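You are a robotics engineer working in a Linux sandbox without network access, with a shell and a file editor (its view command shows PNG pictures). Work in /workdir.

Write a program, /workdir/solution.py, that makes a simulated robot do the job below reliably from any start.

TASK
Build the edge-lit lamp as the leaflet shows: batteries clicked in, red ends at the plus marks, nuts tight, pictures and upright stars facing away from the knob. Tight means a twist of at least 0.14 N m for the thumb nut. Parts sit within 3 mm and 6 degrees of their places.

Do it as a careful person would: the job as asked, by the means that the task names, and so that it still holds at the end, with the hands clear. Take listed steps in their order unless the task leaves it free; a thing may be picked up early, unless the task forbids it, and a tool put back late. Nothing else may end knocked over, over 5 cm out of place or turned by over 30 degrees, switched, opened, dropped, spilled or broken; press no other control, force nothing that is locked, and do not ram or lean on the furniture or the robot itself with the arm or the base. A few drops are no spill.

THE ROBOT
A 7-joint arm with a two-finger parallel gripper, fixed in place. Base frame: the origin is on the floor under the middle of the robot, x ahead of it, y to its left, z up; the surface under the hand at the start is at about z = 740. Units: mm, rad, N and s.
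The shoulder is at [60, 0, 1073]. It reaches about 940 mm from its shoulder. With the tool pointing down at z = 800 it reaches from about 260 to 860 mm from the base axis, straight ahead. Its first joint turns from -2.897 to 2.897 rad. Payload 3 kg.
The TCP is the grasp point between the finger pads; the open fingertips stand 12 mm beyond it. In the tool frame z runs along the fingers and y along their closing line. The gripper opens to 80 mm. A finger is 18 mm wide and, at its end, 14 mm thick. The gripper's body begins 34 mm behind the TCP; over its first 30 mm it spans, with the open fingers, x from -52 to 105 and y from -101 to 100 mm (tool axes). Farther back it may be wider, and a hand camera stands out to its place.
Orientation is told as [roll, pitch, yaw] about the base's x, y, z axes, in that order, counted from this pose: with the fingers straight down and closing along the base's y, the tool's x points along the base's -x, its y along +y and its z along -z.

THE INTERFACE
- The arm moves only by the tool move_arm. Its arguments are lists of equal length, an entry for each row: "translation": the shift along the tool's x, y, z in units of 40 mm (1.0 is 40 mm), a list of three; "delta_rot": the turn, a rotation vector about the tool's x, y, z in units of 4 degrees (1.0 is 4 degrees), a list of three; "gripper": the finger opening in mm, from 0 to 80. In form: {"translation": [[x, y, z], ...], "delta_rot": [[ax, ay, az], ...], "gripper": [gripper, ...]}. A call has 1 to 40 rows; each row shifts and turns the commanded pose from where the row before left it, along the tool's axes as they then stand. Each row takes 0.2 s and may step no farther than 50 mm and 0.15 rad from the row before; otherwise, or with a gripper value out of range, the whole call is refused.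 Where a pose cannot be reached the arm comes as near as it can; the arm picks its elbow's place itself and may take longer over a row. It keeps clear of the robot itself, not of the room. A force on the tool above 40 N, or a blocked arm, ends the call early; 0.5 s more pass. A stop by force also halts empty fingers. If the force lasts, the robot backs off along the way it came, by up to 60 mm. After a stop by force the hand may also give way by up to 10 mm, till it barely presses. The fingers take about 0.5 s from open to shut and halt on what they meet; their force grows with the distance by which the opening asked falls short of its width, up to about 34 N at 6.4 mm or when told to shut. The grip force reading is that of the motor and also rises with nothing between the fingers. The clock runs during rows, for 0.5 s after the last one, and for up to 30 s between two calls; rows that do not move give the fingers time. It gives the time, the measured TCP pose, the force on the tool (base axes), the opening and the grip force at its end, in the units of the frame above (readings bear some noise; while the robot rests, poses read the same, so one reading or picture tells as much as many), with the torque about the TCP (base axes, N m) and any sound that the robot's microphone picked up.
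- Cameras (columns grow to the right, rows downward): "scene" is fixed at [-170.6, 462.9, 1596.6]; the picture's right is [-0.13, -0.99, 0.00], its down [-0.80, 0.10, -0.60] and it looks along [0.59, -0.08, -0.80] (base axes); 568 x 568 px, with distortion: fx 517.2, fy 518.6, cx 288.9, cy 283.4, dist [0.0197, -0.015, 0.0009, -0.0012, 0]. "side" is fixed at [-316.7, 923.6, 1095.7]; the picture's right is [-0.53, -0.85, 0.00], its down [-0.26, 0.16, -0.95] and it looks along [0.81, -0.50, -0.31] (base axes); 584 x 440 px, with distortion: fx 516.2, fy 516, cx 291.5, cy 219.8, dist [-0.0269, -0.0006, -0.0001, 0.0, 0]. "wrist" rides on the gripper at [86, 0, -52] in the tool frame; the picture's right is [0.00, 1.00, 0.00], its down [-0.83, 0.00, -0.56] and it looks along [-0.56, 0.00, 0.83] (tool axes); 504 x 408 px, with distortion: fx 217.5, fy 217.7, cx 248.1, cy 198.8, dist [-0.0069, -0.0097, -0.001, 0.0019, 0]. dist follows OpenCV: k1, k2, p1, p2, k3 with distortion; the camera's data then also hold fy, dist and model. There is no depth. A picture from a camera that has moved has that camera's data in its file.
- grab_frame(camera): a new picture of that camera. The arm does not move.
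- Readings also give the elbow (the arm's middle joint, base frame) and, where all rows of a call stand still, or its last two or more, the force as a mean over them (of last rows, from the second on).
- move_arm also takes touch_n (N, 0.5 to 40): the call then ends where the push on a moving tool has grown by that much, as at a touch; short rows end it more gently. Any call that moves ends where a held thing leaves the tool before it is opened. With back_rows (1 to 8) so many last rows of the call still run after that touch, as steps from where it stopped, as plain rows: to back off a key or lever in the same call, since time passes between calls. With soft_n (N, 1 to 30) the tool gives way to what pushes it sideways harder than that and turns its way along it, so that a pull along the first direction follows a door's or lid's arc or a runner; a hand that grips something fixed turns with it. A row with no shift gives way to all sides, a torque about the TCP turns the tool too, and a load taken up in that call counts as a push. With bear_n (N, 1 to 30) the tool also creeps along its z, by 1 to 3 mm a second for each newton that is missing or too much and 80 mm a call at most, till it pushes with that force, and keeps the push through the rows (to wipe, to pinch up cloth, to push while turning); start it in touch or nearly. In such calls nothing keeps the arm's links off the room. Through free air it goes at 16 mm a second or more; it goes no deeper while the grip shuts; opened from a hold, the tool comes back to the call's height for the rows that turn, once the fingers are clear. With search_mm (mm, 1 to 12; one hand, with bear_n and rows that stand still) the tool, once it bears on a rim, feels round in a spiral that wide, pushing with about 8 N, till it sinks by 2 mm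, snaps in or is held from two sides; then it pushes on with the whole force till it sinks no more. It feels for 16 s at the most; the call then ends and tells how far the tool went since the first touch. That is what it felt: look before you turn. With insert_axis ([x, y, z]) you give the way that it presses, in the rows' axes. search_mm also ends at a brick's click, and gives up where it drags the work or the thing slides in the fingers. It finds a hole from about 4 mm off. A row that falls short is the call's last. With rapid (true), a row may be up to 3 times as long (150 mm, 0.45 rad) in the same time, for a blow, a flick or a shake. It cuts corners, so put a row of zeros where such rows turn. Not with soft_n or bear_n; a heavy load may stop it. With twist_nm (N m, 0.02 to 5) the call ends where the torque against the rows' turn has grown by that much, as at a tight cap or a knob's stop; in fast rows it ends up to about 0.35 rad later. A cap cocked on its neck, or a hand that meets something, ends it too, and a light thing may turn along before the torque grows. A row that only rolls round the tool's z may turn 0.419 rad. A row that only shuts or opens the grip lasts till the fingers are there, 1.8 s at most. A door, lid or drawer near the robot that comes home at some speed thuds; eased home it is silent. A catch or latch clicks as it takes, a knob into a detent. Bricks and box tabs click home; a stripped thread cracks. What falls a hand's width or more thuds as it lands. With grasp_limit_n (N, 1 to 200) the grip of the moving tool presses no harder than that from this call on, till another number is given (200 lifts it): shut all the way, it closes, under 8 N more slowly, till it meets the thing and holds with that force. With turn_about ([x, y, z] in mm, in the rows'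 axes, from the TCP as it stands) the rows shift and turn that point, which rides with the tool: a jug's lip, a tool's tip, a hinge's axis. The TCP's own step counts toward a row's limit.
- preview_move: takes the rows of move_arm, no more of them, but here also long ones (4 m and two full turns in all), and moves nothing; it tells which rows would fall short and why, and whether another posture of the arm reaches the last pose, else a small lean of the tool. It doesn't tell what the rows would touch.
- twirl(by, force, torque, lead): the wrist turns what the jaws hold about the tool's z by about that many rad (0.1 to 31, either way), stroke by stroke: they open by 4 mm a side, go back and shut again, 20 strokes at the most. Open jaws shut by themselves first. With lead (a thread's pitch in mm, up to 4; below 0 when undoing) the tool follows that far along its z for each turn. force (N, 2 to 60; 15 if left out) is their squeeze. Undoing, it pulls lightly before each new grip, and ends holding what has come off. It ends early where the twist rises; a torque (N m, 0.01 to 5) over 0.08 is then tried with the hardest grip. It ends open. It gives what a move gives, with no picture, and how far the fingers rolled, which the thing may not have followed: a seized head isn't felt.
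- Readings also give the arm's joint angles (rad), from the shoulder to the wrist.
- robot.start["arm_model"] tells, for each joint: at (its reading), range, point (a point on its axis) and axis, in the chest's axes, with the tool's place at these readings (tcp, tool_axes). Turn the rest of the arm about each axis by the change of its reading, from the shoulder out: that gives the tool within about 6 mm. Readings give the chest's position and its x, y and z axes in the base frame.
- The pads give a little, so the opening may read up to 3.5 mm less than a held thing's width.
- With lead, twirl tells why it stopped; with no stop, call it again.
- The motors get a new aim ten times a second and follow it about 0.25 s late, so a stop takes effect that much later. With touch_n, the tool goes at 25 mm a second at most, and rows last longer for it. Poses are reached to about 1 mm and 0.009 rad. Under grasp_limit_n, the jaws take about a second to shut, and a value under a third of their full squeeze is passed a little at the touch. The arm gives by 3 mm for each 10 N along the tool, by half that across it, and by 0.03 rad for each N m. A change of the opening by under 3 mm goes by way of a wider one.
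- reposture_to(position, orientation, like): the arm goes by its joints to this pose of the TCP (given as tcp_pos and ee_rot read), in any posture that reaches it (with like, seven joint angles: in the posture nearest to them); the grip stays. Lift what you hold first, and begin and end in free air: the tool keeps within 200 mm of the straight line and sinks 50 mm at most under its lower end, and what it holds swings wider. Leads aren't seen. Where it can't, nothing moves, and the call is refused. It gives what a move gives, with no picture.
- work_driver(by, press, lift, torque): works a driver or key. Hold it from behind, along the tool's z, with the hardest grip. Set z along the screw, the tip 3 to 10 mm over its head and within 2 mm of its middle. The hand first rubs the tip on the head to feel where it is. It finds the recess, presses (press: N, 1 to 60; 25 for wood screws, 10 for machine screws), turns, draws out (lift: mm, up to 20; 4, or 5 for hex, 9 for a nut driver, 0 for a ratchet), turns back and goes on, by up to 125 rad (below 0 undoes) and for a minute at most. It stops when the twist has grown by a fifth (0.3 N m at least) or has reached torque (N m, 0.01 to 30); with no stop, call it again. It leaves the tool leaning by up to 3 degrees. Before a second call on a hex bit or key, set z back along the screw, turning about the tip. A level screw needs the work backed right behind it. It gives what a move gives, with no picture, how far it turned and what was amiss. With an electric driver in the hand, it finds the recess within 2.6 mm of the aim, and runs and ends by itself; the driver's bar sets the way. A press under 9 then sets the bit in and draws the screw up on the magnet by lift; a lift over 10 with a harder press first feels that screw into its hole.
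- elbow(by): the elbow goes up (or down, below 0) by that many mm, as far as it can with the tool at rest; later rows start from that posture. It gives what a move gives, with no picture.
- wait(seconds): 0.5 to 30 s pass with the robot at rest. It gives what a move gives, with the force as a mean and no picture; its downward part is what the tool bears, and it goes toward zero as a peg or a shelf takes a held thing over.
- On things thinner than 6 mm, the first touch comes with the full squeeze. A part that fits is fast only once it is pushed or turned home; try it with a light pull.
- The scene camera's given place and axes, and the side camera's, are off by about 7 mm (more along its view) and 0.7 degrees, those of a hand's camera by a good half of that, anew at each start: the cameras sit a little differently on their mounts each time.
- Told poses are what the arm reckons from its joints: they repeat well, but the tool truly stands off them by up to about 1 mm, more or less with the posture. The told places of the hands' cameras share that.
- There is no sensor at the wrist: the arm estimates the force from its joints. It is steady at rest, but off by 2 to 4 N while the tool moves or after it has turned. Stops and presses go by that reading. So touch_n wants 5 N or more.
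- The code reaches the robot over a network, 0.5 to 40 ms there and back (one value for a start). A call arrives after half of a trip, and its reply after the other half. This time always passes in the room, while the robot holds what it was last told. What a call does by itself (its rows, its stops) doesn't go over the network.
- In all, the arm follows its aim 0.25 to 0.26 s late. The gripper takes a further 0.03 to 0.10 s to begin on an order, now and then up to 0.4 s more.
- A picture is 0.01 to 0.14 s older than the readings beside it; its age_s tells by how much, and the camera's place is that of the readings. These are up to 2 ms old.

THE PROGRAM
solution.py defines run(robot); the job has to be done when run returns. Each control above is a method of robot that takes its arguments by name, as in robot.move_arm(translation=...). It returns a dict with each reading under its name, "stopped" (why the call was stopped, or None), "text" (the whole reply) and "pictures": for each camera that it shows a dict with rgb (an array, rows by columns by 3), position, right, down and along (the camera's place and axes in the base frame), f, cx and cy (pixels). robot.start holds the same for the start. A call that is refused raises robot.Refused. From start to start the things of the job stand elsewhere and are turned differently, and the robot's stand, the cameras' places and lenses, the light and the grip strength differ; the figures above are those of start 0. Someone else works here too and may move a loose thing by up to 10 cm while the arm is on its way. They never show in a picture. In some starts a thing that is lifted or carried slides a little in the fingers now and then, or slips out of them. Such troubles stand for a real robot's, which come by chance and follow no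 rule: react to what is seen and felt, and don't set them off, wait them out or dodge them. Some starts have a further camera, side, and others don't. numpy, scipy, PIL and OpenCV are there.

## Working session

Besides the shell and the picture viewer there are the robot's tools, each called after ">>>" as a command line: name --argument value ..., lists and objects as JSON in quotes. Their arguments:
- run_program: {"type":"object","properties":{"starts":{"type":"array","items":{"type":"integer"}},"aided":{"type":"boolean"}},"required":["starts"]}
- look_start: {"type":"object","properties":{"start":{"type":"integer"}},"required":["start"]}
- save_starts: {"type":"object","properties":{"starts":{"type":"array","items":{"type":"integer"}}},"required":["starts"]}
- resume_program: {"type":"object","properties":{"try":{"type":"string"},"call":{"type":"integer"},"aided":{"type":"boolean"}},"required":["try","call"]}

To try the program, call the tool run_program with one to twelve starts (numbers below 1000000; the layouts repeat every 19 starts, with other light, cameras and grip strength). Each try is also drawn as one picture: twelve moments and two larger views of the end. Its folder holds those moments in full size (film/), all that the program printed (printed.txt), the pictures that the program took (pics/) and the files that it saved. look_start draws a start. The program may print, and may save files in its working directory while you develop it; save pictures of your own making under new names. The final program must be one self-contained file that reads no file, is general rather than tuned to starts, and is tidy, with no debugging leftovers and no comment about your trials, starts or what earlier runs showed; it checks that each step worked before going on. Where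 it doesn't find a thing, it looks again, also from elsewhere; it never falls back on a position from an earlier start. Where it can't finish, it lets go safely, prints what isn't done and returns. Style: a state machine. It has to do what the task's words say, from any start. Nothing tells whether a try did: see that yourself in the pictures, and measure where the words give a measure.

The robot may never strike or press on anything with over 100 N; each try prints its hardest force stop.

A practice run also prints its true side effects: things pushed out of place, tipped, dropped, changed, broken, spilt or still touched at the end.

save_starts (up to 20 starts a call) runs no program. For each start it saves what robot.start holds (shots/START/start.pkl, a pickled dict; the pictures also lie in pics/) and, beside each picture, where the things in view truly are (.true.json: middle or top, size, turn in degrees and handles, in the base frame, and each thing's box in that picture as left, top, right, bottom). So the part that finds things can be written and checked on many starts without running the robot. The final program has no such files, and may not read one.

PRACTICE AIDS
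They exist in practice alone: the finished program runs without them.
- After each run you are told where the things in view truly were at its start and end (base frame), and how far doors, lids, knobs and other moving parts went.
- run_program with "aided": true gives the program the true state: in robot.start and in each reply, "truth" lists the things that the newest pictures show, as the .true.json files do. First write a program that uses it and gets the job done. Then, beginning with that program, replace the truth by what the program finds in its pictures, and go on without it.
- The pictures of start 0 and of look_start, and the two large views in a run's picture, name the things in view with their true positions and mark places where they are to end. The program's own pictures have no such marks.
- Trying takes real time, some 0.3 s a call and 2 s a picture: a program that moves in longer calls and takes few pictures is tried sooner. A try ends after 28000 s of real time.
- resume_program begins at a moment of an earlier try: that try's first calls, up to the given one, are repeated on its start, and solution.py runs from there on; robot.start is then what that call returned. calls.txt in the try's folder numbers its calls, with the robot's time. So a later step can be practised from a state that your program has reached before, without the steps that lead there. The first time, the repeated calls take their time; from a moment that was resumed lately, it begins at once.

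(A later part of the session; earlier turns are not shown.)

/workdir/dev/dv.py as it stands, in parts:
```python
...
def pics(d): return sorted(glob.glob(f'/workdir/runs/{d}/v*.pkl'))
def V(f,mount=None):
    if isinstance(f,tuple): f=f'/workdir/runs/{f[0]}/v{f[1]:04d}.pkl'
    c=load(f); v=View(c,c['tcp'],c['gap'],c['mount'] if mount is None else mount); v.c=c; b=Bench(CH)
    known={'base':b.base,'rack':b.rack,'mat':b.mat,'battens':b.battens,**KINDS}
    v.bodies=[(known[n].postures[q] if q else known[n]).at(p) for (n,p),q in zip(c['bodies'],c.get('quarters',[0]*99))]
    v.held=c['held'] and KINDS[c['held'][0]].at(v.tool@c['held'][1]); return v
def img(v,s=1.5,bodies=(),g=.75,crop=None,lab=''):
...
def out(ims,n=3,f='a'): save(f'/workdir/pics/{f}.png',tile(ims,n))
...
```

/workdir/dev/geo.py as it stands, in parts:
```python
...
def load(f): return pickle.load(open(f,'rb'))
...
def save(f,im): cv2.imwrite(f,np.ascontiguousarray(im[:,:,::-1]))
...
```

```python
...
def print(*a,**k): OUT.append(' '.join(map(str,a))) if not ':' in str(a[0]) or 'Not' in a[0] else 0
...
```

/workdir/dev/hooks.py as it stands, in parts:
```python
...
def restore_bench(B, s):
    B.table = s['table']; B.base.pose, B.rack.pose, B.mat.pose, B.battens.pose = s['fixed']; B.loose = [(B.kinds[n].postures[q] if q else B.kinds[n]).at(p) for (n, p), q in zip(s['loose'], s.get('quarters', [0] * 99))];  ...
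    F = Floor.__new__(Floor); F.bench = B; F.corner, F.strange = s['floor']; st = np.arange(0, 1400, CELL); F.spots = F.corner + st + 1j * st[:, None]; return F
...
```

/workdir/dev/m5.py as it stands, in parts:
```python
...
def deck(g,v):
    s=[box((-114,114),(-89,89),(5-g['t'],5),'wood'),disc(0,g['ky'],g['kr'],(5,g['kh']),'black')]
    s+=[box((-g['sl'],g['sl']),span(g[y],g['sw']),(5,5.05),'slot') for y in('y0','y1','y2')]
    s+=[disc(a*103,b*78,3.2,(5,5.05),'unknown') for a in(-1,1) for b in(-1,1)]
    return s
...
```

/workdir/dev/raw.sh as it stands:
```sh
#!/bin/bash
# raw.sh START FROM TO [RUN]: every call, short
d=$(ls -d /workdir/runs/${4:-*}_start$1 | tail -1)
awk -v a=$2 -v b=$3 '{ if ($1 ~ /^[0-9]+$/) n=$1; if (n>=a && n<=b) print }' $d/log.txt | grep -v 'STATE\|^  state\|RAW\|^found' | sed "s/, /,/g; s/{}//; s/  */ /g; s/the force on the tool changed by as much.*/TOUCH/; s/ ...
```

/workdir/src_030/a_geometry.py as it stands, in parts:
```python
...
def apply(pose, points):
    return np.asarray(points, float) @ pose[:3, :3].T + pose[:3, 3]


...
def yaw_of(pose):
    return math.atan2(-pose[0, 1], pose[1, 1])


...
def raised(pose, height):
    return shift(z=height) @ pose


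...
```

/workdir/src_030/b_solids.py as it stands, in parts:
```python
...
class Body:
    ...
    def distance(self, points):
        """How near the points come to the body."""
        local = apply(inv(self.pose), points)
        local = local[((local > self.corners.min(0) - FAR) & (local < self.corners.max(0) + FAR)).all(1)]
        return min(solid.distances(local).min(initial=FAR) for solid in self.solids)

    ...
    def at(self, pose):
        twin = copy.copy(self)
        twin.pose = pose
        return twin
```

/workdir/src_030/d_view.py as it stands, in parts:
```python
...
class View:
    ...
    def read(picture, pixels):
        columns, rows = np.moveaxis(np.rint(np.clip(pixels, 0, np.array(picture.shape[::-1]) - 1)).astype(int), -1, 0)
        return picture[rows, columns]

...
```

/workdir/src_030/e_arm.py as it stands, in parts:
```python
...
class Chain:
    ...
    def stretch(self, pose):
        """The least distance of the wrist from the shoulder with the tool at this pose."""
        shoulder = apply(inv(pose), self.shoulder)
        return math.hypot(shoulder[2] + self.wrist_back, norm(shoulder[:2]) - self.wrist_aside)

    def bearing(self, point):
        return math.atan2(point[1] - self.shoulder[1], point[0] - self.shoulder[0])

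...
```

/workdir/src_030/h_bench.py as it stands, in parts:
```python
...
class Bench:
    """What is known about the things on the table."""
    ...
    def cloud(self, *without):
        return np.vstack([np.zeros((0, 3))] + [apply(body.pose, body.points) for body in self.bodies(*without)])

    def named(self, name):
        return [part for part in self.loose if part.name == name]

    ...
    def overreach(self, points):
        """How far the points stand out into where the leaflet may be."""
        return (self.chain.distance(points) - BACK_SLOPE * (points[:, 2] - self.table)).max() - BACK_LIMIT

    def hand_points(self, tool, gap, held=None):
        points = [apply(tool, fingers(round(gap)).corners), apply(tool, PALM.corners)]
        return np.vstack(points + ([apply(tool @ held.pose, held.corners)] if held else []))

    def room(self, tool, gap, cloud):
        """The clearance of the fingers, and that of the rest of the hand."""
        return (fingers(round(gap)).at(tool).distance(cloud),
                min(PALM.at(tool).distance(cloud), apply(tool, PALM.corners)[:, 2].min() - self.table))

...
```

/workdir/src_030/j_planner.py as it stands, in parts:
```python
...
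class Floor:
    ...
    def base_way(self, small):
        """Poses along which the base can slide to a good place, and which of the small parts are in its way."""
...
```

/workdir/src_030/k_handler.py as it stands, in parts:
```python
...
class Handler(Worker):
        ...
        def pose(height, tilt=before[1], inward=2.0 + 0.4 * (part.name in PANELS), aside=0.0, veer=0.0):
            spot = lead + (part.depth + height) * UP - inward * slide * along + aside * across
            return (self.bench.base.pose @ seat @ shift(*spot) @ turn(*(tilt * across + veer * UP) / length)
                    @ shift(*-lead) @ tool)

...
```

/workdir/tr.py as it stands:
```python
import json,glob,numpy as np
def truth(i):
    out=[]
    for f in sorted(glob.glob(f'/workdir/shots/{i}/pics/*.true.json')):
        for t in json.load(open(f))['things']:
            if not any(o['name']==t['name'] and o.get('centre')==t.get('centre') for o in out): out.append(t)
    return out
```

View /workdir/pics/a.png

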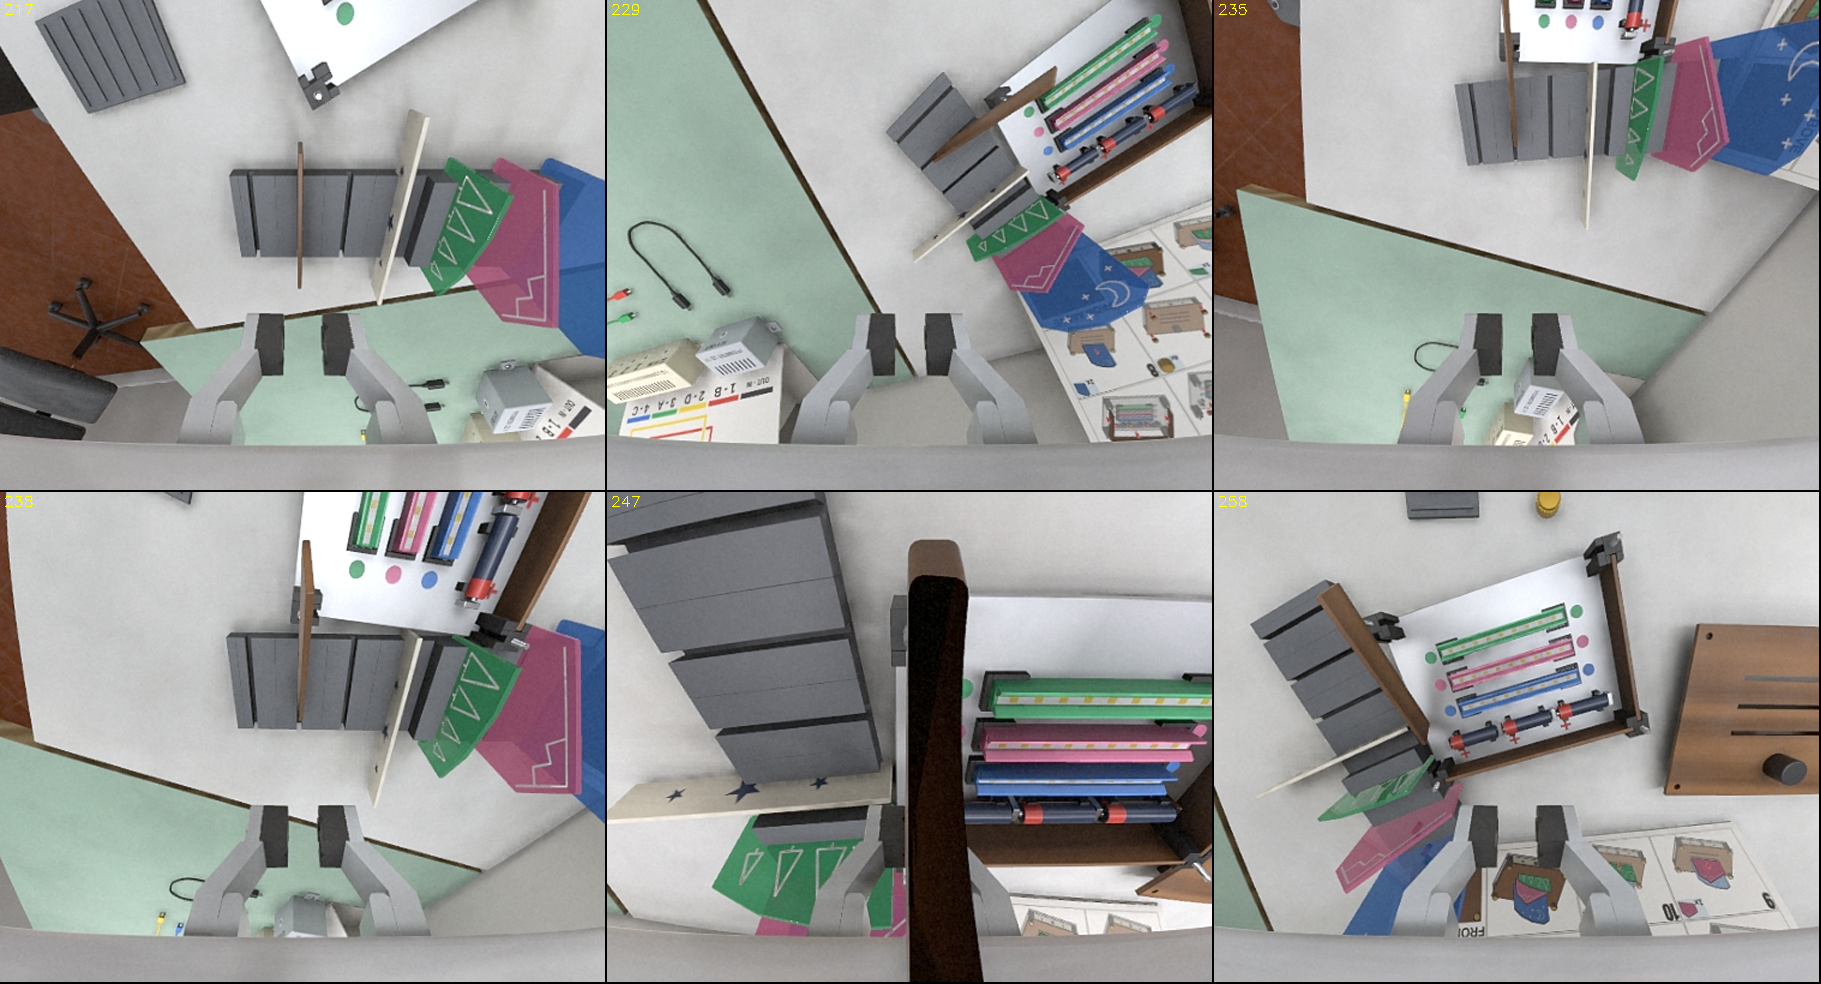

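```bash
cd /workdir; grep -E "^  (19[7-9]|20[0-3]|21[5-9]|22[0-6]) " runs/030_start107/log.txt | cut -c1-190; grep -n "" runs/030_start107/calls.txt | sed -n 220,228p | cut -c1-300
```

```text
  197 t345.2 move 14 {} [607.5, 229.6, 796.2] [-0.002, 0.004, -1.021] F[-0.8, -0.3, 0.4] T[-0.04, -0.04, -0.08] g18.2/0.0 
  198 t346.9 move 6 {'touch_n': 8.0} [607.9, 229.6, 776.8] [-0.002, 0.004, -1.021] F[-0.1, 1.5, 0.9] T[-0.08, -0.04, 0.1] g18.2/0.1 
  199 t348.0 move 3 {'touch_n': 8.0} [608.1, 229.8, 774.0] [-0.002, 0.004, -1.021] F[-0.5, -0.8, -1.3] T[0.06, -0.02, 0.0] g18.2/0.1 
  200 t349.1 move 2 {'grasp_limit_n': 200.0} [608.1, 229.8, 774.0] [-0.002, 0.004, -1.021] F[-0.5, -0.8, -1.3] T[0.04, -0.01, 0.0] g3.2/34.1 
  201 t350.7 move 5 {} [607.6, 229.6, 809.2] [-0.002, 0.004, -1.021] F[1.2, -0.2, -3.1] T[-0.01, 0.3, -0.29] g3.2/34.0 
  202 t351.7 move 2 {} [607.4, 229.4, 848.4] [-0.002, 0.004, -1.021] F[0.7, -1.5, -2.0] T[0.33, 0.14, -0.19] g3.2/34.3 
  203 t354.7 repo 0 {} [455.0, 519.1, 847.8] [0.0, -0.004, 1.063] F[0.4, -4.4, 1.2] T[0.56, -0.33, 0.01] g3.2/34.1 
  215 t385.8 repo 0 {} [625.5, 284.7, 918.4] [-0.002, 0.002, -1.023] F[0.0, 3.6, -3.9] T[-0.4, 0.11, -0.08] g15.2/0.0 
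  216 t386.8 move 2 {} [625.5, 285.0, 918.3] [-0.002, 0.002, -1.023] F[0.2, 3.5, -2.5] T[-0.44, 0.15, -0.1] g15.2/0.0 
  217 picture
  218 t390.2 move 14 {} [625.3, 284.7, 796.2] [-0.002, 0.002, -1.023] F[-0.9, 2.7, -3.0] T[-0.32, 0.12, -0.25] g18.2/0.2 
  219 t392.0 move 6 {'touch_n': 8.0} [625.5, 284.7, 777.1] [-0.002, 0.002, -1.023] F[0.9, -0.2, 1.6] T[0.11, 0.05, 0.18] g18.2/0.1 
  220 t393.1 move 3 {'touch_n': 8.0} [625.0, 285.6, 774.7] [-0.002, 0.002, -1.023] F[-0.7, 0.6, -2.3] T[-0.09, -0.07, -0.06] g18.2/0.0 
  221 t394.2 move 2 {'grasp_limit_n': 200.0} [625.0, 285.5, 773.9] [-0.002, 0.002, -1.023] F[-0.2, 0.2, -1.9] T[-0.07, -0.04, -0.03] g3.2/33.8 
  222 t395.7 move 5 {} [625.2, 285.5, 808.5] [-0.002, 0.002, -1.023] F[0.7, -0.9, -3.5] T[0.04, -0.01, -0.21] g3.2/33.5 
  223 t397.2 move 3 {} [624.9, 285.4, 873.7] [-0.002, 0.002, -1.021] F[-1.9, 1.0, -3.5] T[-0.12, -0.22, -0.16] g3.2/33.6 
  224 t399.8 repo 0 {} [619.0, 359.6, 874.0] [-0.005, 0.002, 0.482] F[-1.8, -2.4, -0.5] T[0.11, -0.34, -0.05] g0.0/24.9 stopped: the held thing left the tool; the commanded pose is now the m
  225 t400.9 move 2 {'grasp_limit_n': 200.0} [619.6, 359.0, 874.4] [-0.007, 0.002, 0.482] F[-0.4, -1.4, 1.6] T[0.04, -0.18, -0.01] g12.0/0.2 
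  226 t402.0 move 3 {} [619.2, 358.7, 903.8] [-0.007, 0.002, 0.482] F[0.4, -3.0, -1.4] T[0.1, -0.18, -0.09] g12.0/0.1 
220:220 393.1 s move_arm
221:221 394.2 s move_arm
222:222 395.7 s move_arm
223:223 397.2 s move_arm
224:224 399.8 s reposture_to
225:225 400.9 s move_arm
226:226 402.0 s move_arm
227:227 403.6 s reposture_to
228:228 404.5 s move_arm
```

```bash
cd /workdir; python - <<'E'
from PIL import Image
a=Image.open('runs/030_start107/film/06_396s.png'); print(a.size)
w,h=a.size
a.crop((int(w*.3),int(h*.15),int(w*.8),int(h*.65))).resize((900,900),Image.BICUBIC).save('pics/a.png')
E
```

```text
(640, 400)
```

View /workdir/pics/a.png

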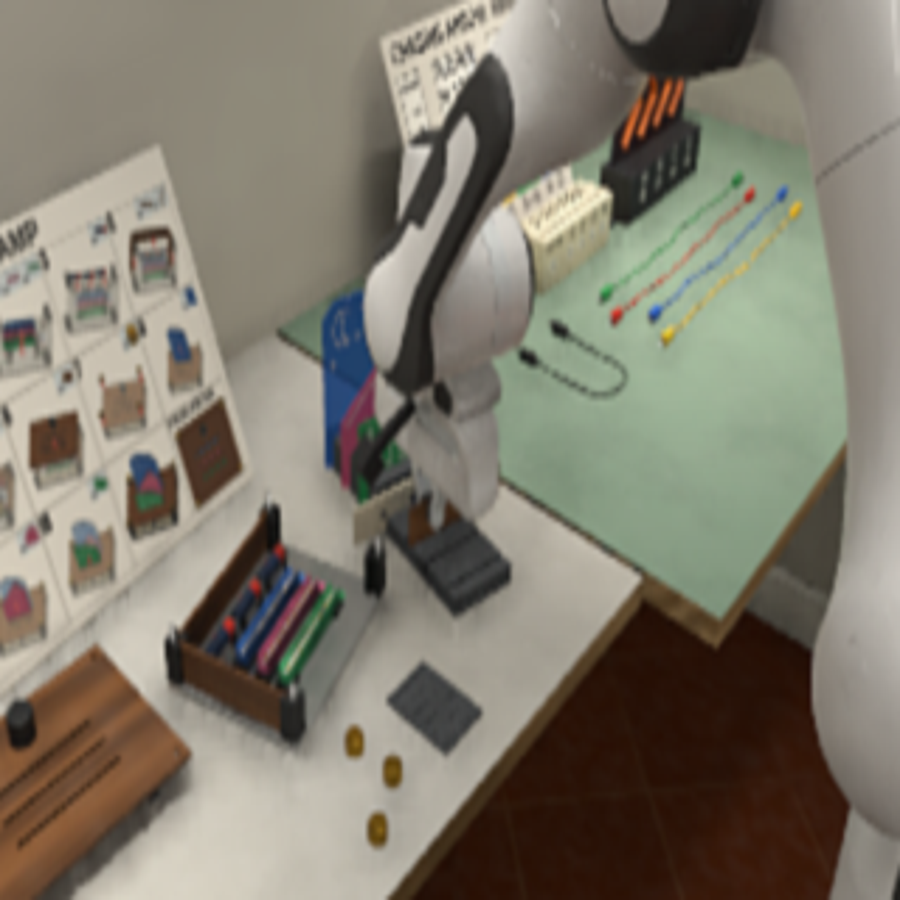

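```bash
cd /workdir; python - <<'E'
from PIL import Image
ims=[Image.open('runs/030_start107/film/'+f).convert('RGB').crop((290,130,390,250)).resize((500,600),Image.BICUBIC) for f in ('04_179s.png','05_253s.png','06_396s.png')]
o=Image.new('RGB',(1500,600))
for i,m in enumerate(ims): o.paste(m,(500*i,0))
o.save('pics/a.png')
E
```

```text
(no output)
```

View /workdir/pics/a.png

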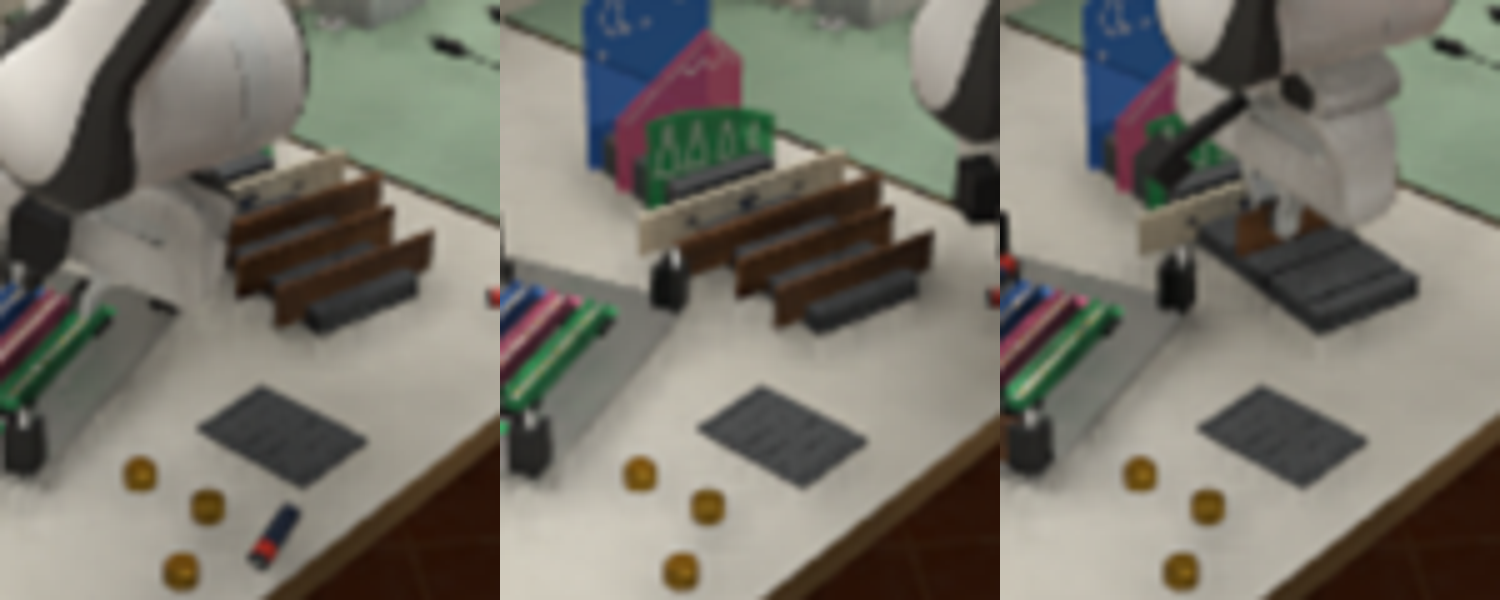

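```bash
cd /workdir; ls runs/030_start107; grep -h -i "side effect\|pushed" runs/*/*.txt 2>/dev/null | grep -v "none" | cut -c1-200 | sort | uniq -c | head
```

```text
calls.txt
film
film.png
log.txt
pics
printed.txt
s0025.pkl
s0040.pkl
s0061.pkl
s0083.pkl
s0105.pkl
s0125.pkl
s0145.pkl
s0165.pkl
s0171.pkl
s0193.pkl
s0214.pkl
s0235.pkl
s0258.pkl
s0326.pkl
s0413.pkl
s0463.pkl
s0513.pkl
s0531.pkl
s0546.pkl
solution.py
v0004.pkl
v0007.pkl
v0010.pkl
v0013.pkl
v0016.pkl
v0019.pkl
v0022.pkl
v0029.pkl
v0040.pkl
v0043.pkl
v0052.pkl
v0061.pkl
v0064.pkl
v0073.pkl
v0083.pkl
v0086.pkl
v0095.pkl
v0105.pkl
v0108.pkl
v0117.pkl
v0125.pkl
v0128.pkl
v0137.pkl
v0145.pkl
v0148.pkl
v0157.pkl
v0165.pkl
v0168.pkl
v0175.pkl
v0184.pkl
v0193.pkl
v0196.pkl
v0205.pkl
v0214.pkl
v0217.pkl
v0229.pkl
v0232.pkl
v0235.pkl
v0238.pkl
v0247.pkl
v0249.pkl
v0258.pkl
v0261.pkl
v0267.pkl
v0282.pkl
v0291.pkl
v0300.pkl
v0309.pkl
v0318.pkl
v0326.pkl
v0329.pkl
v0335.pkl
v0350.pkl
v0359.pkl
v0368.pkl
v0377.pkl
v0386.pkl
v0395.pkl
v0404.pkl
v0413.pkl
v0416.pkl
v0422.pkl
v0437.pkl
v0446.pkl
v0455.pkl
v0463.pkl
v0466.pkl
v0472.pkl
v0487.pkl
v0496.pkl
v0505.pkl
v0513.pkl
v0516.pkl
v0522.pkl
v0531.pkl
v0534.pkl
v0543.pkl
v0546.pkl
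v0550.pkl
v0553.pkl
v0556.pkl
v0559.pkl
v0562.pkl
v0565.pkl
v0568.pkl
      1 pushed t 106.5 [233.3, 512.3, 791.1] [0.002, -0.002, 0.82] F [5.8, 2.9, 1.8] T [-0.04, 0.15, 0.12] gap 0.0 30.1 None q [2.471, 1.239, -1.248, 2.121, 1.438, 1.129, -0.386]
```

```bash
cd /workdir; grep -n "STEP\|SETBACK\|base way\| pull\|found" runs/030_start109/log.txt | cut -c1-260 | tail -40
```

```text
26:found [('left panel', [625.0, 283.0, 747.0]), ('right panel', [652.0, 317.0, 747.0]), ('long panel', [680.0, 351.0, 747.0]), ('star panel', [707.0, 386.0, 747.0]), ('green pane', [735.0, 420.0, 747.0]), ('pink pane', [763.0, 454.0, 747.0]), ('blue pane', [7
30: base way [ -75.8  -95.2    0.     0.     0.  1300. ] ['nut', 'nut', 'nut', 'nut']
32:STEP 0 nut PARK cost 0.0 grip [ 0.  0. 15.] [ 0.  0. -1.] -1.0 skew [0. 0. 0.]
54: base way [ -75.8  -95.2    0.     0.     0.  1300. ] ['nut', 'nut', 'nut']
56:STEP 0 nut PARK cost 0.0 grip [ 0.  0. 15.] [ 0.  0. -1.] -0.0 skew [0. 0. 0.]
78: base way [ -75.8  -95.2    0.     0.     0.  1300. ] ['nut', 'nut']
80:STEP 0 nut PARK cost 0.0 grip [ 0.  0. 15.] [ 0.  0. -1.] 0.5 skew [0. 0. 0.]
102: base way [ -75.8  -95.2    0.     0.     0.  1300. ] ['nut']
104:STEP 0 nut PARK cost 0.0 grip [ 0.  0. 15.] [ 0.  0. -1.] -1.0 skew [0. 0. 0.]
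117:SETBACK the nut slipped out of the fingers
125: found [(0, [786.0, 141.0, 740.0], -0.0), (0, [138.0, 727.0, 740.0], -0.0), (1, [248.0, 597.0, 740.0], 2.7), (2, [330.0, 628.0, 740.0], 0.0)]
129: base way [ -75.8  -95.2    0.     0.     0.  1300. ] []
149: base way [-21.  -46.5   0.    0.    0.  300. ] []
169:STEP 0 pink bar  cost 0.9 grip [ 0.  0. 20.] [ 0.  0. -1.] -1.0 skew [0. 0. 0.]
204:STEP 1 blue bar  cost 0.1 grip [ 0.  0. 22.] [ 0.  0. -1.] -1.0 skew [0. 0. 0.]
239:STEP 2 green bar  cost 0.1 grip [ 0.  0. 22.] [ 0.  0. -1.] -1.0 skew [0. 0. 0.]
274:STEP 3 battery  cost 2.0 grip [0. 0. 5.] [ 0.  0. -1.] 1.0 skew [0. 0. 0.]
308:STEP 4 battery  cost 0.5 grip [0. 0. 5.] [ 0.  0. -1.] -1.0 skew [0. 0. 0.]
341:STEP 5 battery PARK cost 4.9 grip [-6.  0.  8.] [ 0.58 -0.   -0.81] 0.8 skew [ 0.3  0.  -0.5]
346:SETBACK the battery is not where it was
354: found [(0, [703.0, 604.0, 747.0], -0.5)]
358:SETBACK the battery can't be reached
366: found [(0, [703.0, 604.0, 747.0], -0.5)]
370:SETBACK the battery can't be reached
385:found [('left panel', [625.0, 283.0, 747.0]), ('right panel', [652.0, 317.0, 747.0]), ('long panel', [680.0, 351.0, 747.0]), ('star panel', [707.0, 386.0, 747.0]), ('green pane', [735.0, 420.0, 747.0]), ('pink pane', [763.0, 454.0, 747.0]), ('blue pane', [
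389:SETBACK the battery can't be reached
397: found [(0, [703.0, 604.0, 748.0], -0.5)]
401:SETBACK the battery can't be reached
```

```bash
cd /workdir; n=$(grep -n "STEP 16" runs/030_start120/log.txt | head -1 | cut -d: -f1); tail -n +$n runs/030_start120/log.txt | head -70 | sed "s/, /,/g; s/{}//; s/  */ /g; s/the force on the tool changed by as much.*/TOUCH/; s/ T\[[^]]*\]//" | cut -c1-170
```

```text
STEP 16 pink pane cost 4.5 grip [ 23. 0. 114.] [ 0.3 -0. -0.96] 1.0 skew [0. 0. 0.]
 443 t1410.8 repo 0 [503.7,697.4,905.3] [0.0,0.297,3.098] F[-2.8,1.0,0.9] g0.0/18.8 
 444 t1411.7 move 2 [503.7,697.3,905.7] [-0.002,0.299,3.096] F[-3.1,1.1,1.3] g0.0/18.6 
 445 picture
 seen rack [ 0.3 0.3 0.3 0.2 -0.5 0.1] 0.98
 446 t1413.5 move 5 [503.7,697.1,882.2] [-0.002,0.299,3.096] F[-3.6,0.2,0.9] g17.9/0.0 
 447 t1415.3 move 6 {'touch_n': 8.0} [504.1,697.4,863.4] [-0.002,0.299,3.096] F[1.7,0.5,-1.5] g17.9/0.1 
 448 t1416.4 move 3 {'touch_n': 8.0} [504.0,697.4,860.6] [-0.002,0.299,3.096] F[-0.6,0.5,0.3] g17.9/0.1 
 449 t1417.5 move 2 {'grasp_limit_n': 200.0} [504.0,697.5,860.6] [-0.002,0.299,3.094] F[-0.5,0.7,0.3] g3.5/24.1 
 450 t1419.5 move 5 [504.2,697.8,895.6] [-0.002,0.299,3.096] F[-0.6,0.2,0.6] g0.0/18.6 stopped in row 5: the held thing left the tool; the commanded pose is now the measu
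SETBACK the pink pane slipped out of the fingers
STATE RECOVER 
 451 t1420.6 move 2 {'grasp_limit_n': 200.0} [504.2,697.9,895.6] [-0.002,0.299,3.096] F[-0.4,0.2,0.7] g12.0/0.0 
 452 t1421.7 move 3 [504.2,697.7,926.0] [-0.002,0.297,3.096] F[-1.7,0.3,0.6] g12.0/0.2 
STATE SEARCH 
 453 t1425.1 repo 0 [472.0,602.5,1027.3] [0.0,0.103,0.97] F[1.3,0.3,-1.3] g12.0/0.2 
 454 t1426.0 move 2 [471.9,602.7,1028.2] [0.0,0.103,0.972] F[1.7,-0.5,-0.7] g12.0/0.0 
 455 picture
 seen rack [-0.6 0.4 -0.3 -0.4 -0.3 0.9] 0.91
 SEATED pink pane [ 1.2 -0.5 0.4 0.6 86.4 1.3] 0.42
 456 t1427.9 repo 0 [195.6,690.1,972.9] [0.0,0.299,1.374] F[0.1,-0.1,-0.7] g12.0/0.1 
 457 t1428.9 move 2 [196.5,689.5,973.3] [-0.002,0.299,1.374] F[-0.4,-0.9,-0.3] g12.0/0.1 
 458 picture
 seen deck [-0.2 0.1 0.5 0.1 0.1 -0.1] 1.0
 SEATED pink pane [ 0. -2.1 -2.7 -140.6 15. -1.4] 0.07
 state 458
STATE CHOOSE 
STATE SURVEY 
 460 t1431.1 repo 0 [299.2,550.6,1060.2] [0.0,0.218,1.162] F[0.7,-0.9,-1.4] g12.0/0.1 
 461 t1432.2 move 2 [298.5,549.8,1059.9] [0.0,0.22,1.164] F[2.1,0.4,-0.8] g0.0/19.1 
 462 picture
 463 t1434.4 repo 0 [48.2,600.1,1059.9] [0.0,0.222,1.588] F[1.3,-1.8,0.0] g0.0/18.6 
 464 t1436.1 move 2 [46.9,599.5,1060.1] [0.0,0.222,1.588] F[1.4,-1.9,-0.5] g0.0/18.9 
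 465 picture
 466 t1437.6 repo 0 [-202.2,539.8,1060.1] [-0.004,0.218,2.019] F[0.6,1.2,0.8] g0.0/18.7 
 467 t1438.5 move 2 [-201.8,540.0,1059.9] [0.002,0.216,2.023] F[1.0,1.1,0.4] g0.0/18.8 
 468 picture
found [('green pane',[479.0,655.0,746.0])] 740.0 [ 3.6 5.2 -0.9 -4.8 3.4 -2.3]
 469 t1439.9 repo 0 [-215.4,461.7,1065.5] [-0.007,0.22,2.107] F[0.0,0.7,-0.4] g0.0/18.8 
 470 t1440.8 repo 0 [-216.5,441.4,1065.7] [-0.014,0.218,2.127] F[0.1,-0.9,0.4] g0.0/19.3 
SETBACK it found no way there; nothing moved
STATE RECOVER 
 471 t1442.0 move 2 {'grasp_limit_n': 200.0} [-216.7,441.8,1065.9] [-0.009,0.22,2.129] F[1.3,-1.4,0.3] g12.0/0.2 
 472 t1443.5 move 3 [-216.4,442.2,1096.0] [-0.009,0.22,2.129] F[0.1,0.3,0.7] g12.0/0.0 
STATE SEARCH 
 473 t1445.8 repo 0 [197.1,690.2,972.5] [0.0,0.302,1.374] F[0.8,-0.1,0.9] g12.0/0.1 
 474 t1446.8 move 2 [196.9,690.1,972.8] [0.0,0.3,1.375] F[0.6,-0.5,0.9] g12.0/0.0 
 475 picture
 seen deck [ 0.2 -0.1 0.5 0.1 0.1 0.1] 1.0
 state 475
STATE CHOOSE 
STATE SURVEY 
 477 t1448.7 repo 0 [298.8,550.1,1060.5] [0.004,0.217,1.164] F[0.9,-1.7,-0.2] g12.0/0.1 
 478 t1449.8 move 2 [298.8,550.1,1060.3] [0.002,0.217,1.164] F[1.0,-1.6,-0.5] g0.0/18.7 
 479 picture
 480 t1452.0 repo 0 [48.6,599.7,1059.6] [0.004,0.217,1.593] F[0.1,-0.5,-0.3] g0.0/18.6 
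 481 t1453.7 move 2 [47.7,600.2,1059.8] [0.004,0.217,1.593] F[0.6,-1.0,0.8] g0.0/18.8 
 482 picture
 483 t1455.3 repo 0 [-202.2,539.7,1060.0] [-0.001,0.222,2.016] F[1.2,-1.4,-0.2] g0.0/18.5 
 484 t1456.3 move 2 [-201.9,539.8,1060.1] [-0.002,0.222,2.021] F[1.1,-1.3,-0.1] g0.0/18.9 
 485 picture
found [('green pane',[479.0,655.0,746.0])] 740.0 [ 3.6 5.2 -0.9 -4.8 3.4 -2.3]
 486 t1457.5 repo 0 [-215.1,461.9,1066.1] [-0.002,0.22,2.108] F[1.3,-1.4,-0.4] g0.0/19.0 
 487 t1458.6 repo 0 [-215.4,442.3,1065.3] [-0.005,0.218,2.129] F[-1.0,0.2,1.5] g0.0/18.8 
SETBACK it found no way there; nothing moved
STATE RECOVER 
 488 t1459.8 move 2 {'grasp_limit_n': 200.0} [-215.6,442.3,1065.2] [-0.005,0.22,2.129] F[-0.7,0.5,1.1] g12.0/0.0 
 489 t1461.2 move 3 [-215.7,442.1,1095.7] [-0.005,0.218,2.129] F[1.1,0.1,0.4] g12.0/0.0 
STATE SEARCH 
 490 t1464.2 repo 0 [196.2,690.4,973.7] [0.0,0.302,1.377] F[0.9,-0.9,-0.4] g12.0/0.0 
```

```bash
cd /workdir; ls runs/030_start109/s0*.pkl | xargs -n1 basename | tr '\n' ' '; dev/raw.sh 109 84 112 | cut -c1-120; cat > /tmp/a.py <<'E'
exec(open('/workdir/dev/dv.py').read())
fs=pics('030_start109'); print([f[-8:-4] for f in fs])
E
python /tmp/a.py
```

```text
s0025.pkl s0041.pkl s0057.pkl s0073.pkl s0088.pkl s0102.pkl s0116.pkl s0137.pkl s0159.pkl s0181.pkl s0201.pkl s0221.pkl s0229.pkl s0234.pkl s0246.pkl s0251.pkl  84 m 2 GRIP [328.1,569.2,817.0] [0.0,-0.002,0.009] F[-0.9,1.4,-1.0] g12.0/0.1 
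 85 m 3 [328.3,569.0,847.3] [0.0,-0.004,0.009] F[0.1,-0.4,-0.9] g12.0/0.1 
 86 repo 0 [345.8,606.3,929.4] [0.002,0.297,1.131] F[-2.3,0.7,-0.4] g12.0/0.0 
 87 m 2 [345.7,606.3,929.1] [0.0,0.297,1.129] F[-2.1,1.1,-0.6] g12.0/0.0 
 88 picture
 found [(0,[786.0,141.0,740.0],-0.0),(0,[138.0,727.0,740.0],-0.0),(1,[248.0,597.0,740.0],2.7),(2,[330.0,628.0,740.0],0.0
 base way [ -75.8 -95.2 0. 0. 0. 1300. ] []
 89 repo 0 [580.5,433.5,832.1] [0.004,0.002,-0.737] F[2.1,0.5,-0.8] g12.0/0.0 
 90 m 3 [580.2,433.5,821.4] [0.003,0.002,-0.733] F[0.9,-0.4,1.0] g12.0/0.0 
 91 picture
 seen base [ 0.2 0.2 0.2 -0.1 -0.2 1. ] 0.99
 92 m 5 [580.3,433.7,798.6] [0.003,0.002,-0.733] F[1.4,1.1,0.5] g34.1/0.1 
 93 m 6 {8.0} [580.7,434.2,779.1] [0.002,0.002,-0.733] F[-0.4,-1.0,0.7] g34.1/0.0 
 94 m 3 {8.0} [580.7,434.1,776.4] [0.003,0.002,-0.733] F[-0.2,1.4,-0.6] g34.1/0.1 
 95 m 2 GRIP [580.6,433.9,776.3] [0.002,0.002,-0.73] F[-0.6,0.4,0.0] g20.0/27.7 
 96 m 35 [560.5,527.4,775.8] [0.0,0.005,0.553] F[-2.3,3.2,-2.0] g24.2/27.7 
 97 m 2 GRIP [560.5,527.5,776.1] [0.0,0.005,0.562] F[-3.6,-0.4,-1.9] g36.1/0.1 
 98 m 3 [560.7,526.9,806.1] [0.0,0.005,0.562] F[-2.9,-0.2,-2.4] g36.1/0.0 
 99 m 1 [560.7,527.3,831.7] [0.0,0.001,0.562] F[-2.4,0.3,-2.9] g36.1/0.1 
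 100 repo 0 [461.1,571.7,939.4] [0.002,0.295,0.964] F[-2.3,0.5,-2.6] g36.1/0.0 
 101 m 2 [461.1,571.8,939.5] [0.002,0.297,0.962] F[-3.9,0.6,-2.4] g36.1/0.1 
 102 picture
 seen base [ -0.7 2.1 0. 0. -0. -14.9] 0.05
 base way [-21. -46.5 0. 0. 0. 300. ] []
 103 repo 0 [337.3,630.8,832.5] [0.002,-0.003,0.227] F[-1.6,-1.4,-2.0] g36.1/0.1 
 104 m 2 [337.7,630.6,821.3] [0.0,-0.002,0.229] F[-1.1,-0.3,-2.0] g36.1/0.0 
 105 picture
 seen base [-0.4 0.2 0.2 0.2 -0.8 -1.4] 0.98
 106 m 5 [336.8,630.8,798.3] [0.0,-0.002,0.229] F[-0.7,-0.1,-0.8] g34.1/0.1 
 107 m 6 {8.0} [336.9,631.1,779.0] [0.0,-0.002,0.229] F[-0.8,-0.3,1.2] g34.1/0.0 
 108 m 3 {8.0} [337.2,631.2,776.2] [0.0,-0.002,0.229] F[1.0,-0.9,-0.8] g34.1/0.1 
 109 m 2 GRIP [337.2,631.0,776.1] [0.0,-0.002,0.229] F[1.5,-1.0,-0.8] g20.0/27.7 
 110 m 18 [316.8,545.7,775.9] [0.002,-0.004,0.539] F[-2.0,4.8,-0.1] g20.0/27.6 
 111 m 2 GRIP [317.3,544.4,775.9] [0.002,-0.003,0.531] F[-0.9,1.4,-1.7] g32.0/0.1 
 112 m 3 [317.5,543.9,805.9] [0.002,-0.005,0.531] F[-1.2,-0.3,-1.4] g32.0/0.0 
['0004', '0007', '0010', '0013', '0016', '0019', '0022', '0029', '0045', '0061', '0077', '0088', '0091', '0102', '0105', '0116', '0119', '0128', '0137', '0140', '0149', '0159', '0162', '0171', '0181', '0184', '0193', '0201', '0204', '0213', '0221', '0224', '0229', '0234', '0240', '0243', '0246', '0251']
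```

View /workdir/runs/030_start120/film.png

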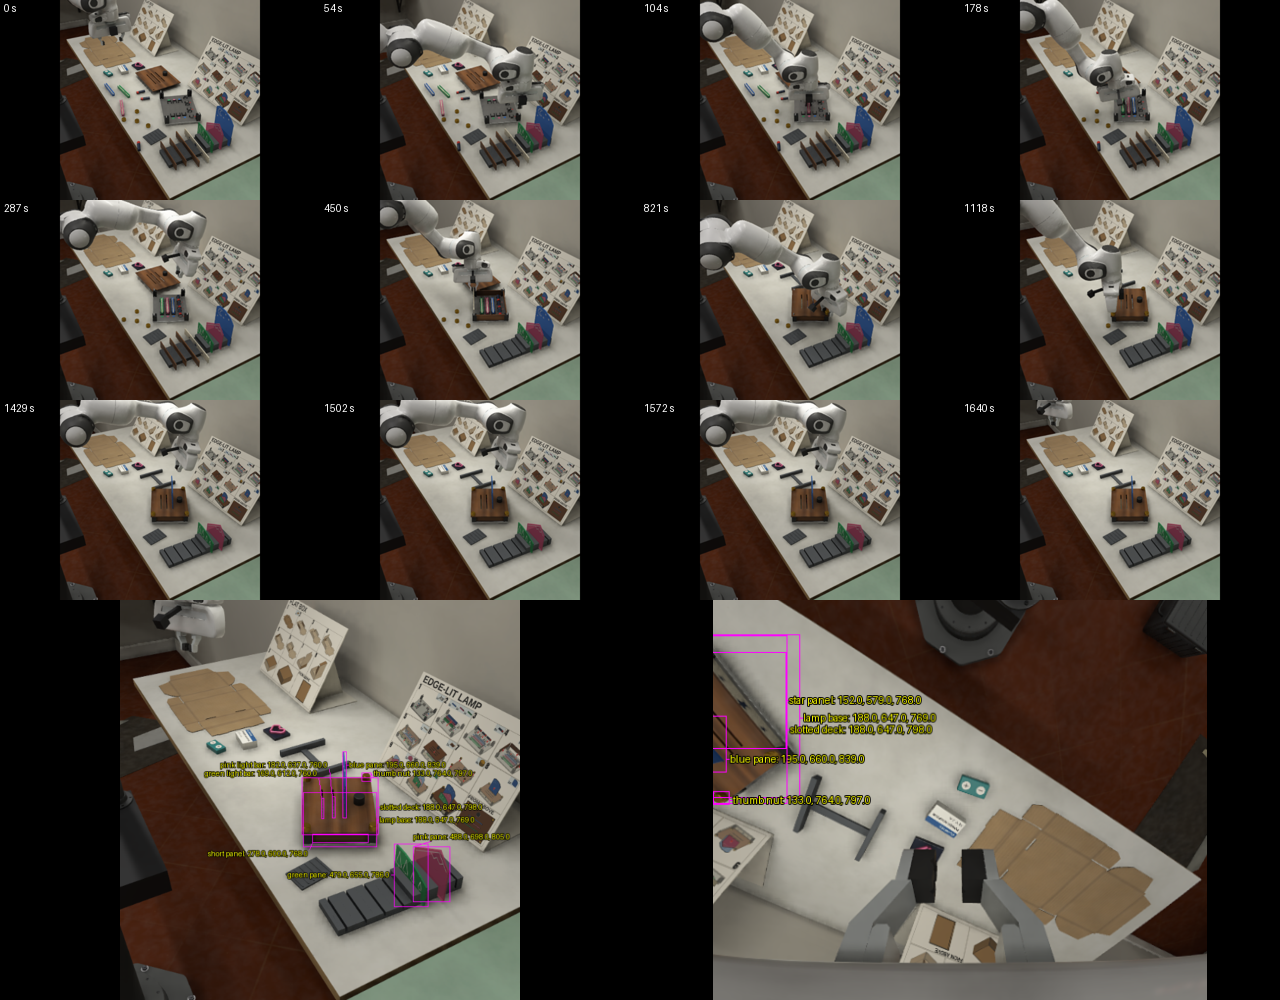

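```bash
cd /workdir; cat > /tmp/a.py <<'E'
exec(open('/workdir/dev/dv.py').read())
B=Bench(CH); F=restore_bench(B,load('/workdir/runs/030_start109/s0088.pkl'))
small=[p for p in B.loose if p.look and p.name!='deck']
way,bl=F.base_way(small)
bat=[p for p in B.named('battery') if p.pose[0,3]>650][0]; deck=B.named('deck')[0]
print(bat.pose[:3,3])
for w in way:
    b=B.base.at(w); print(w[:2,3].round(),round(yaw_of(w),2),round(b.distance(apply(bat.pose,bat.points)),1),round(b.distance(apply(deck.pose,deck.points)-[0,0,10]),1))
out([img(V(('030_start109',n)),1.2,lab=str(n)) for n in (10,91,102,116,224,229)],3)
B=Bench(CH); F=restore_bench(B,load('/workdir/runs/030_start109/s0229.pkl'))
bat=B.named('battery')[0]; print(bat.pose[:3,3],yaw_of(bat.pose),CH.distance(bat.pose[:3,3]),CH.bearing(bat.pose[:3,3]),CH.wrist_back,CH.wrist_aside)
cl=B.cloud(bat)
R=[]
for g in bat.grips:
    t=bat.pose@g.pick; st=max(CH.stretch(raised(t,h)) for h in (0,12,28,45))
    R.append((st,B.overreach(B.hand_points(t,g.span+5)),*B.room(t,g.span+5,cl),g.width,g.cost,*t[:3,2]))
R=np.array(R); print(R[np.argsort(R[:,0])][:12].round(2), B.overreach(apply(bat.pose,bat.points)))
E
python /tmp/a.py
```

```text
[697.   589.07 747.55]
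[556. 556.] -0.73 19.1 40.0
[546. 556.] -0.63 18.3 40.0
[536. 556.] -0.53 14.8 35.3
[526. 556.] -0.43 8.6 24.3
[526. 556.] -0.33 16.6 21.3
[526. 556.] -0.23 24.1 18.9
[516. 556.] -0.13 40.0 12.6
[516. 556.] -0.03 40.0 13.4
[506. 556.] 0.07 40.0 18.7
[496. 556.] 0.17 40.0 27.4
[486. 556.] 0.27 40.0 33.0
[476. 556.] 0.27 40.0 30.3
[466. 556.] 0.37 40.0 31.9
[456. 556.] 0.47 40.0 30.4
[446. 546.] 0.57 40.0 34.4
[436. 536.] 0.57 40.0 37.4
[702.56 604.39 747.45] -0.5015065928367681 882.138796596231 0.7546350399923223 207.09745875848148 87.99899899631325
[[713.91  33.53  38.36  10.76  14.     5.54   0.54   0.23  -0.81]
 [715.19  31.12  27.4  -16.84  48.     2.28   0.41   0.48  -0.78]
 [716.56  36.16  30.6    6.89  14.     4.54   0.54   0.23  -0.81]
 [717.88  37.99  21.2  -26.96  48.     1.68   0.3    0.55  -0.78]
 [718.21  37.79  25.9    2.28  14.     3.94   0.54   0.23  -0.81]
 [719.89  39.45  21.21  -2.42  14.     4.54   0.54   0.23  -0.81]
 [722.79  42.3   13.5  -10.25  14.     5.54   0.54   0.23  -0.81]
 [723.29  31.56  27.76 -17.1   48.     2.15   0.34   0.4   -0.85]
 [724.03  46.42  22.94 -20.14  48.     2.28   0.19   0.6   -0.78]
 [726.27  44.95  40.    19.31  14.     4.64   0.58   0.06  -0.81]
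 [726.32  38.47  21.18 -24.53  48.     1.55   0.25   0.46  -0.85]
 [728.62  47.1   40.    13.67  14.     3.64   0.58   0.06  -0.81]] 28.85140410770373
```

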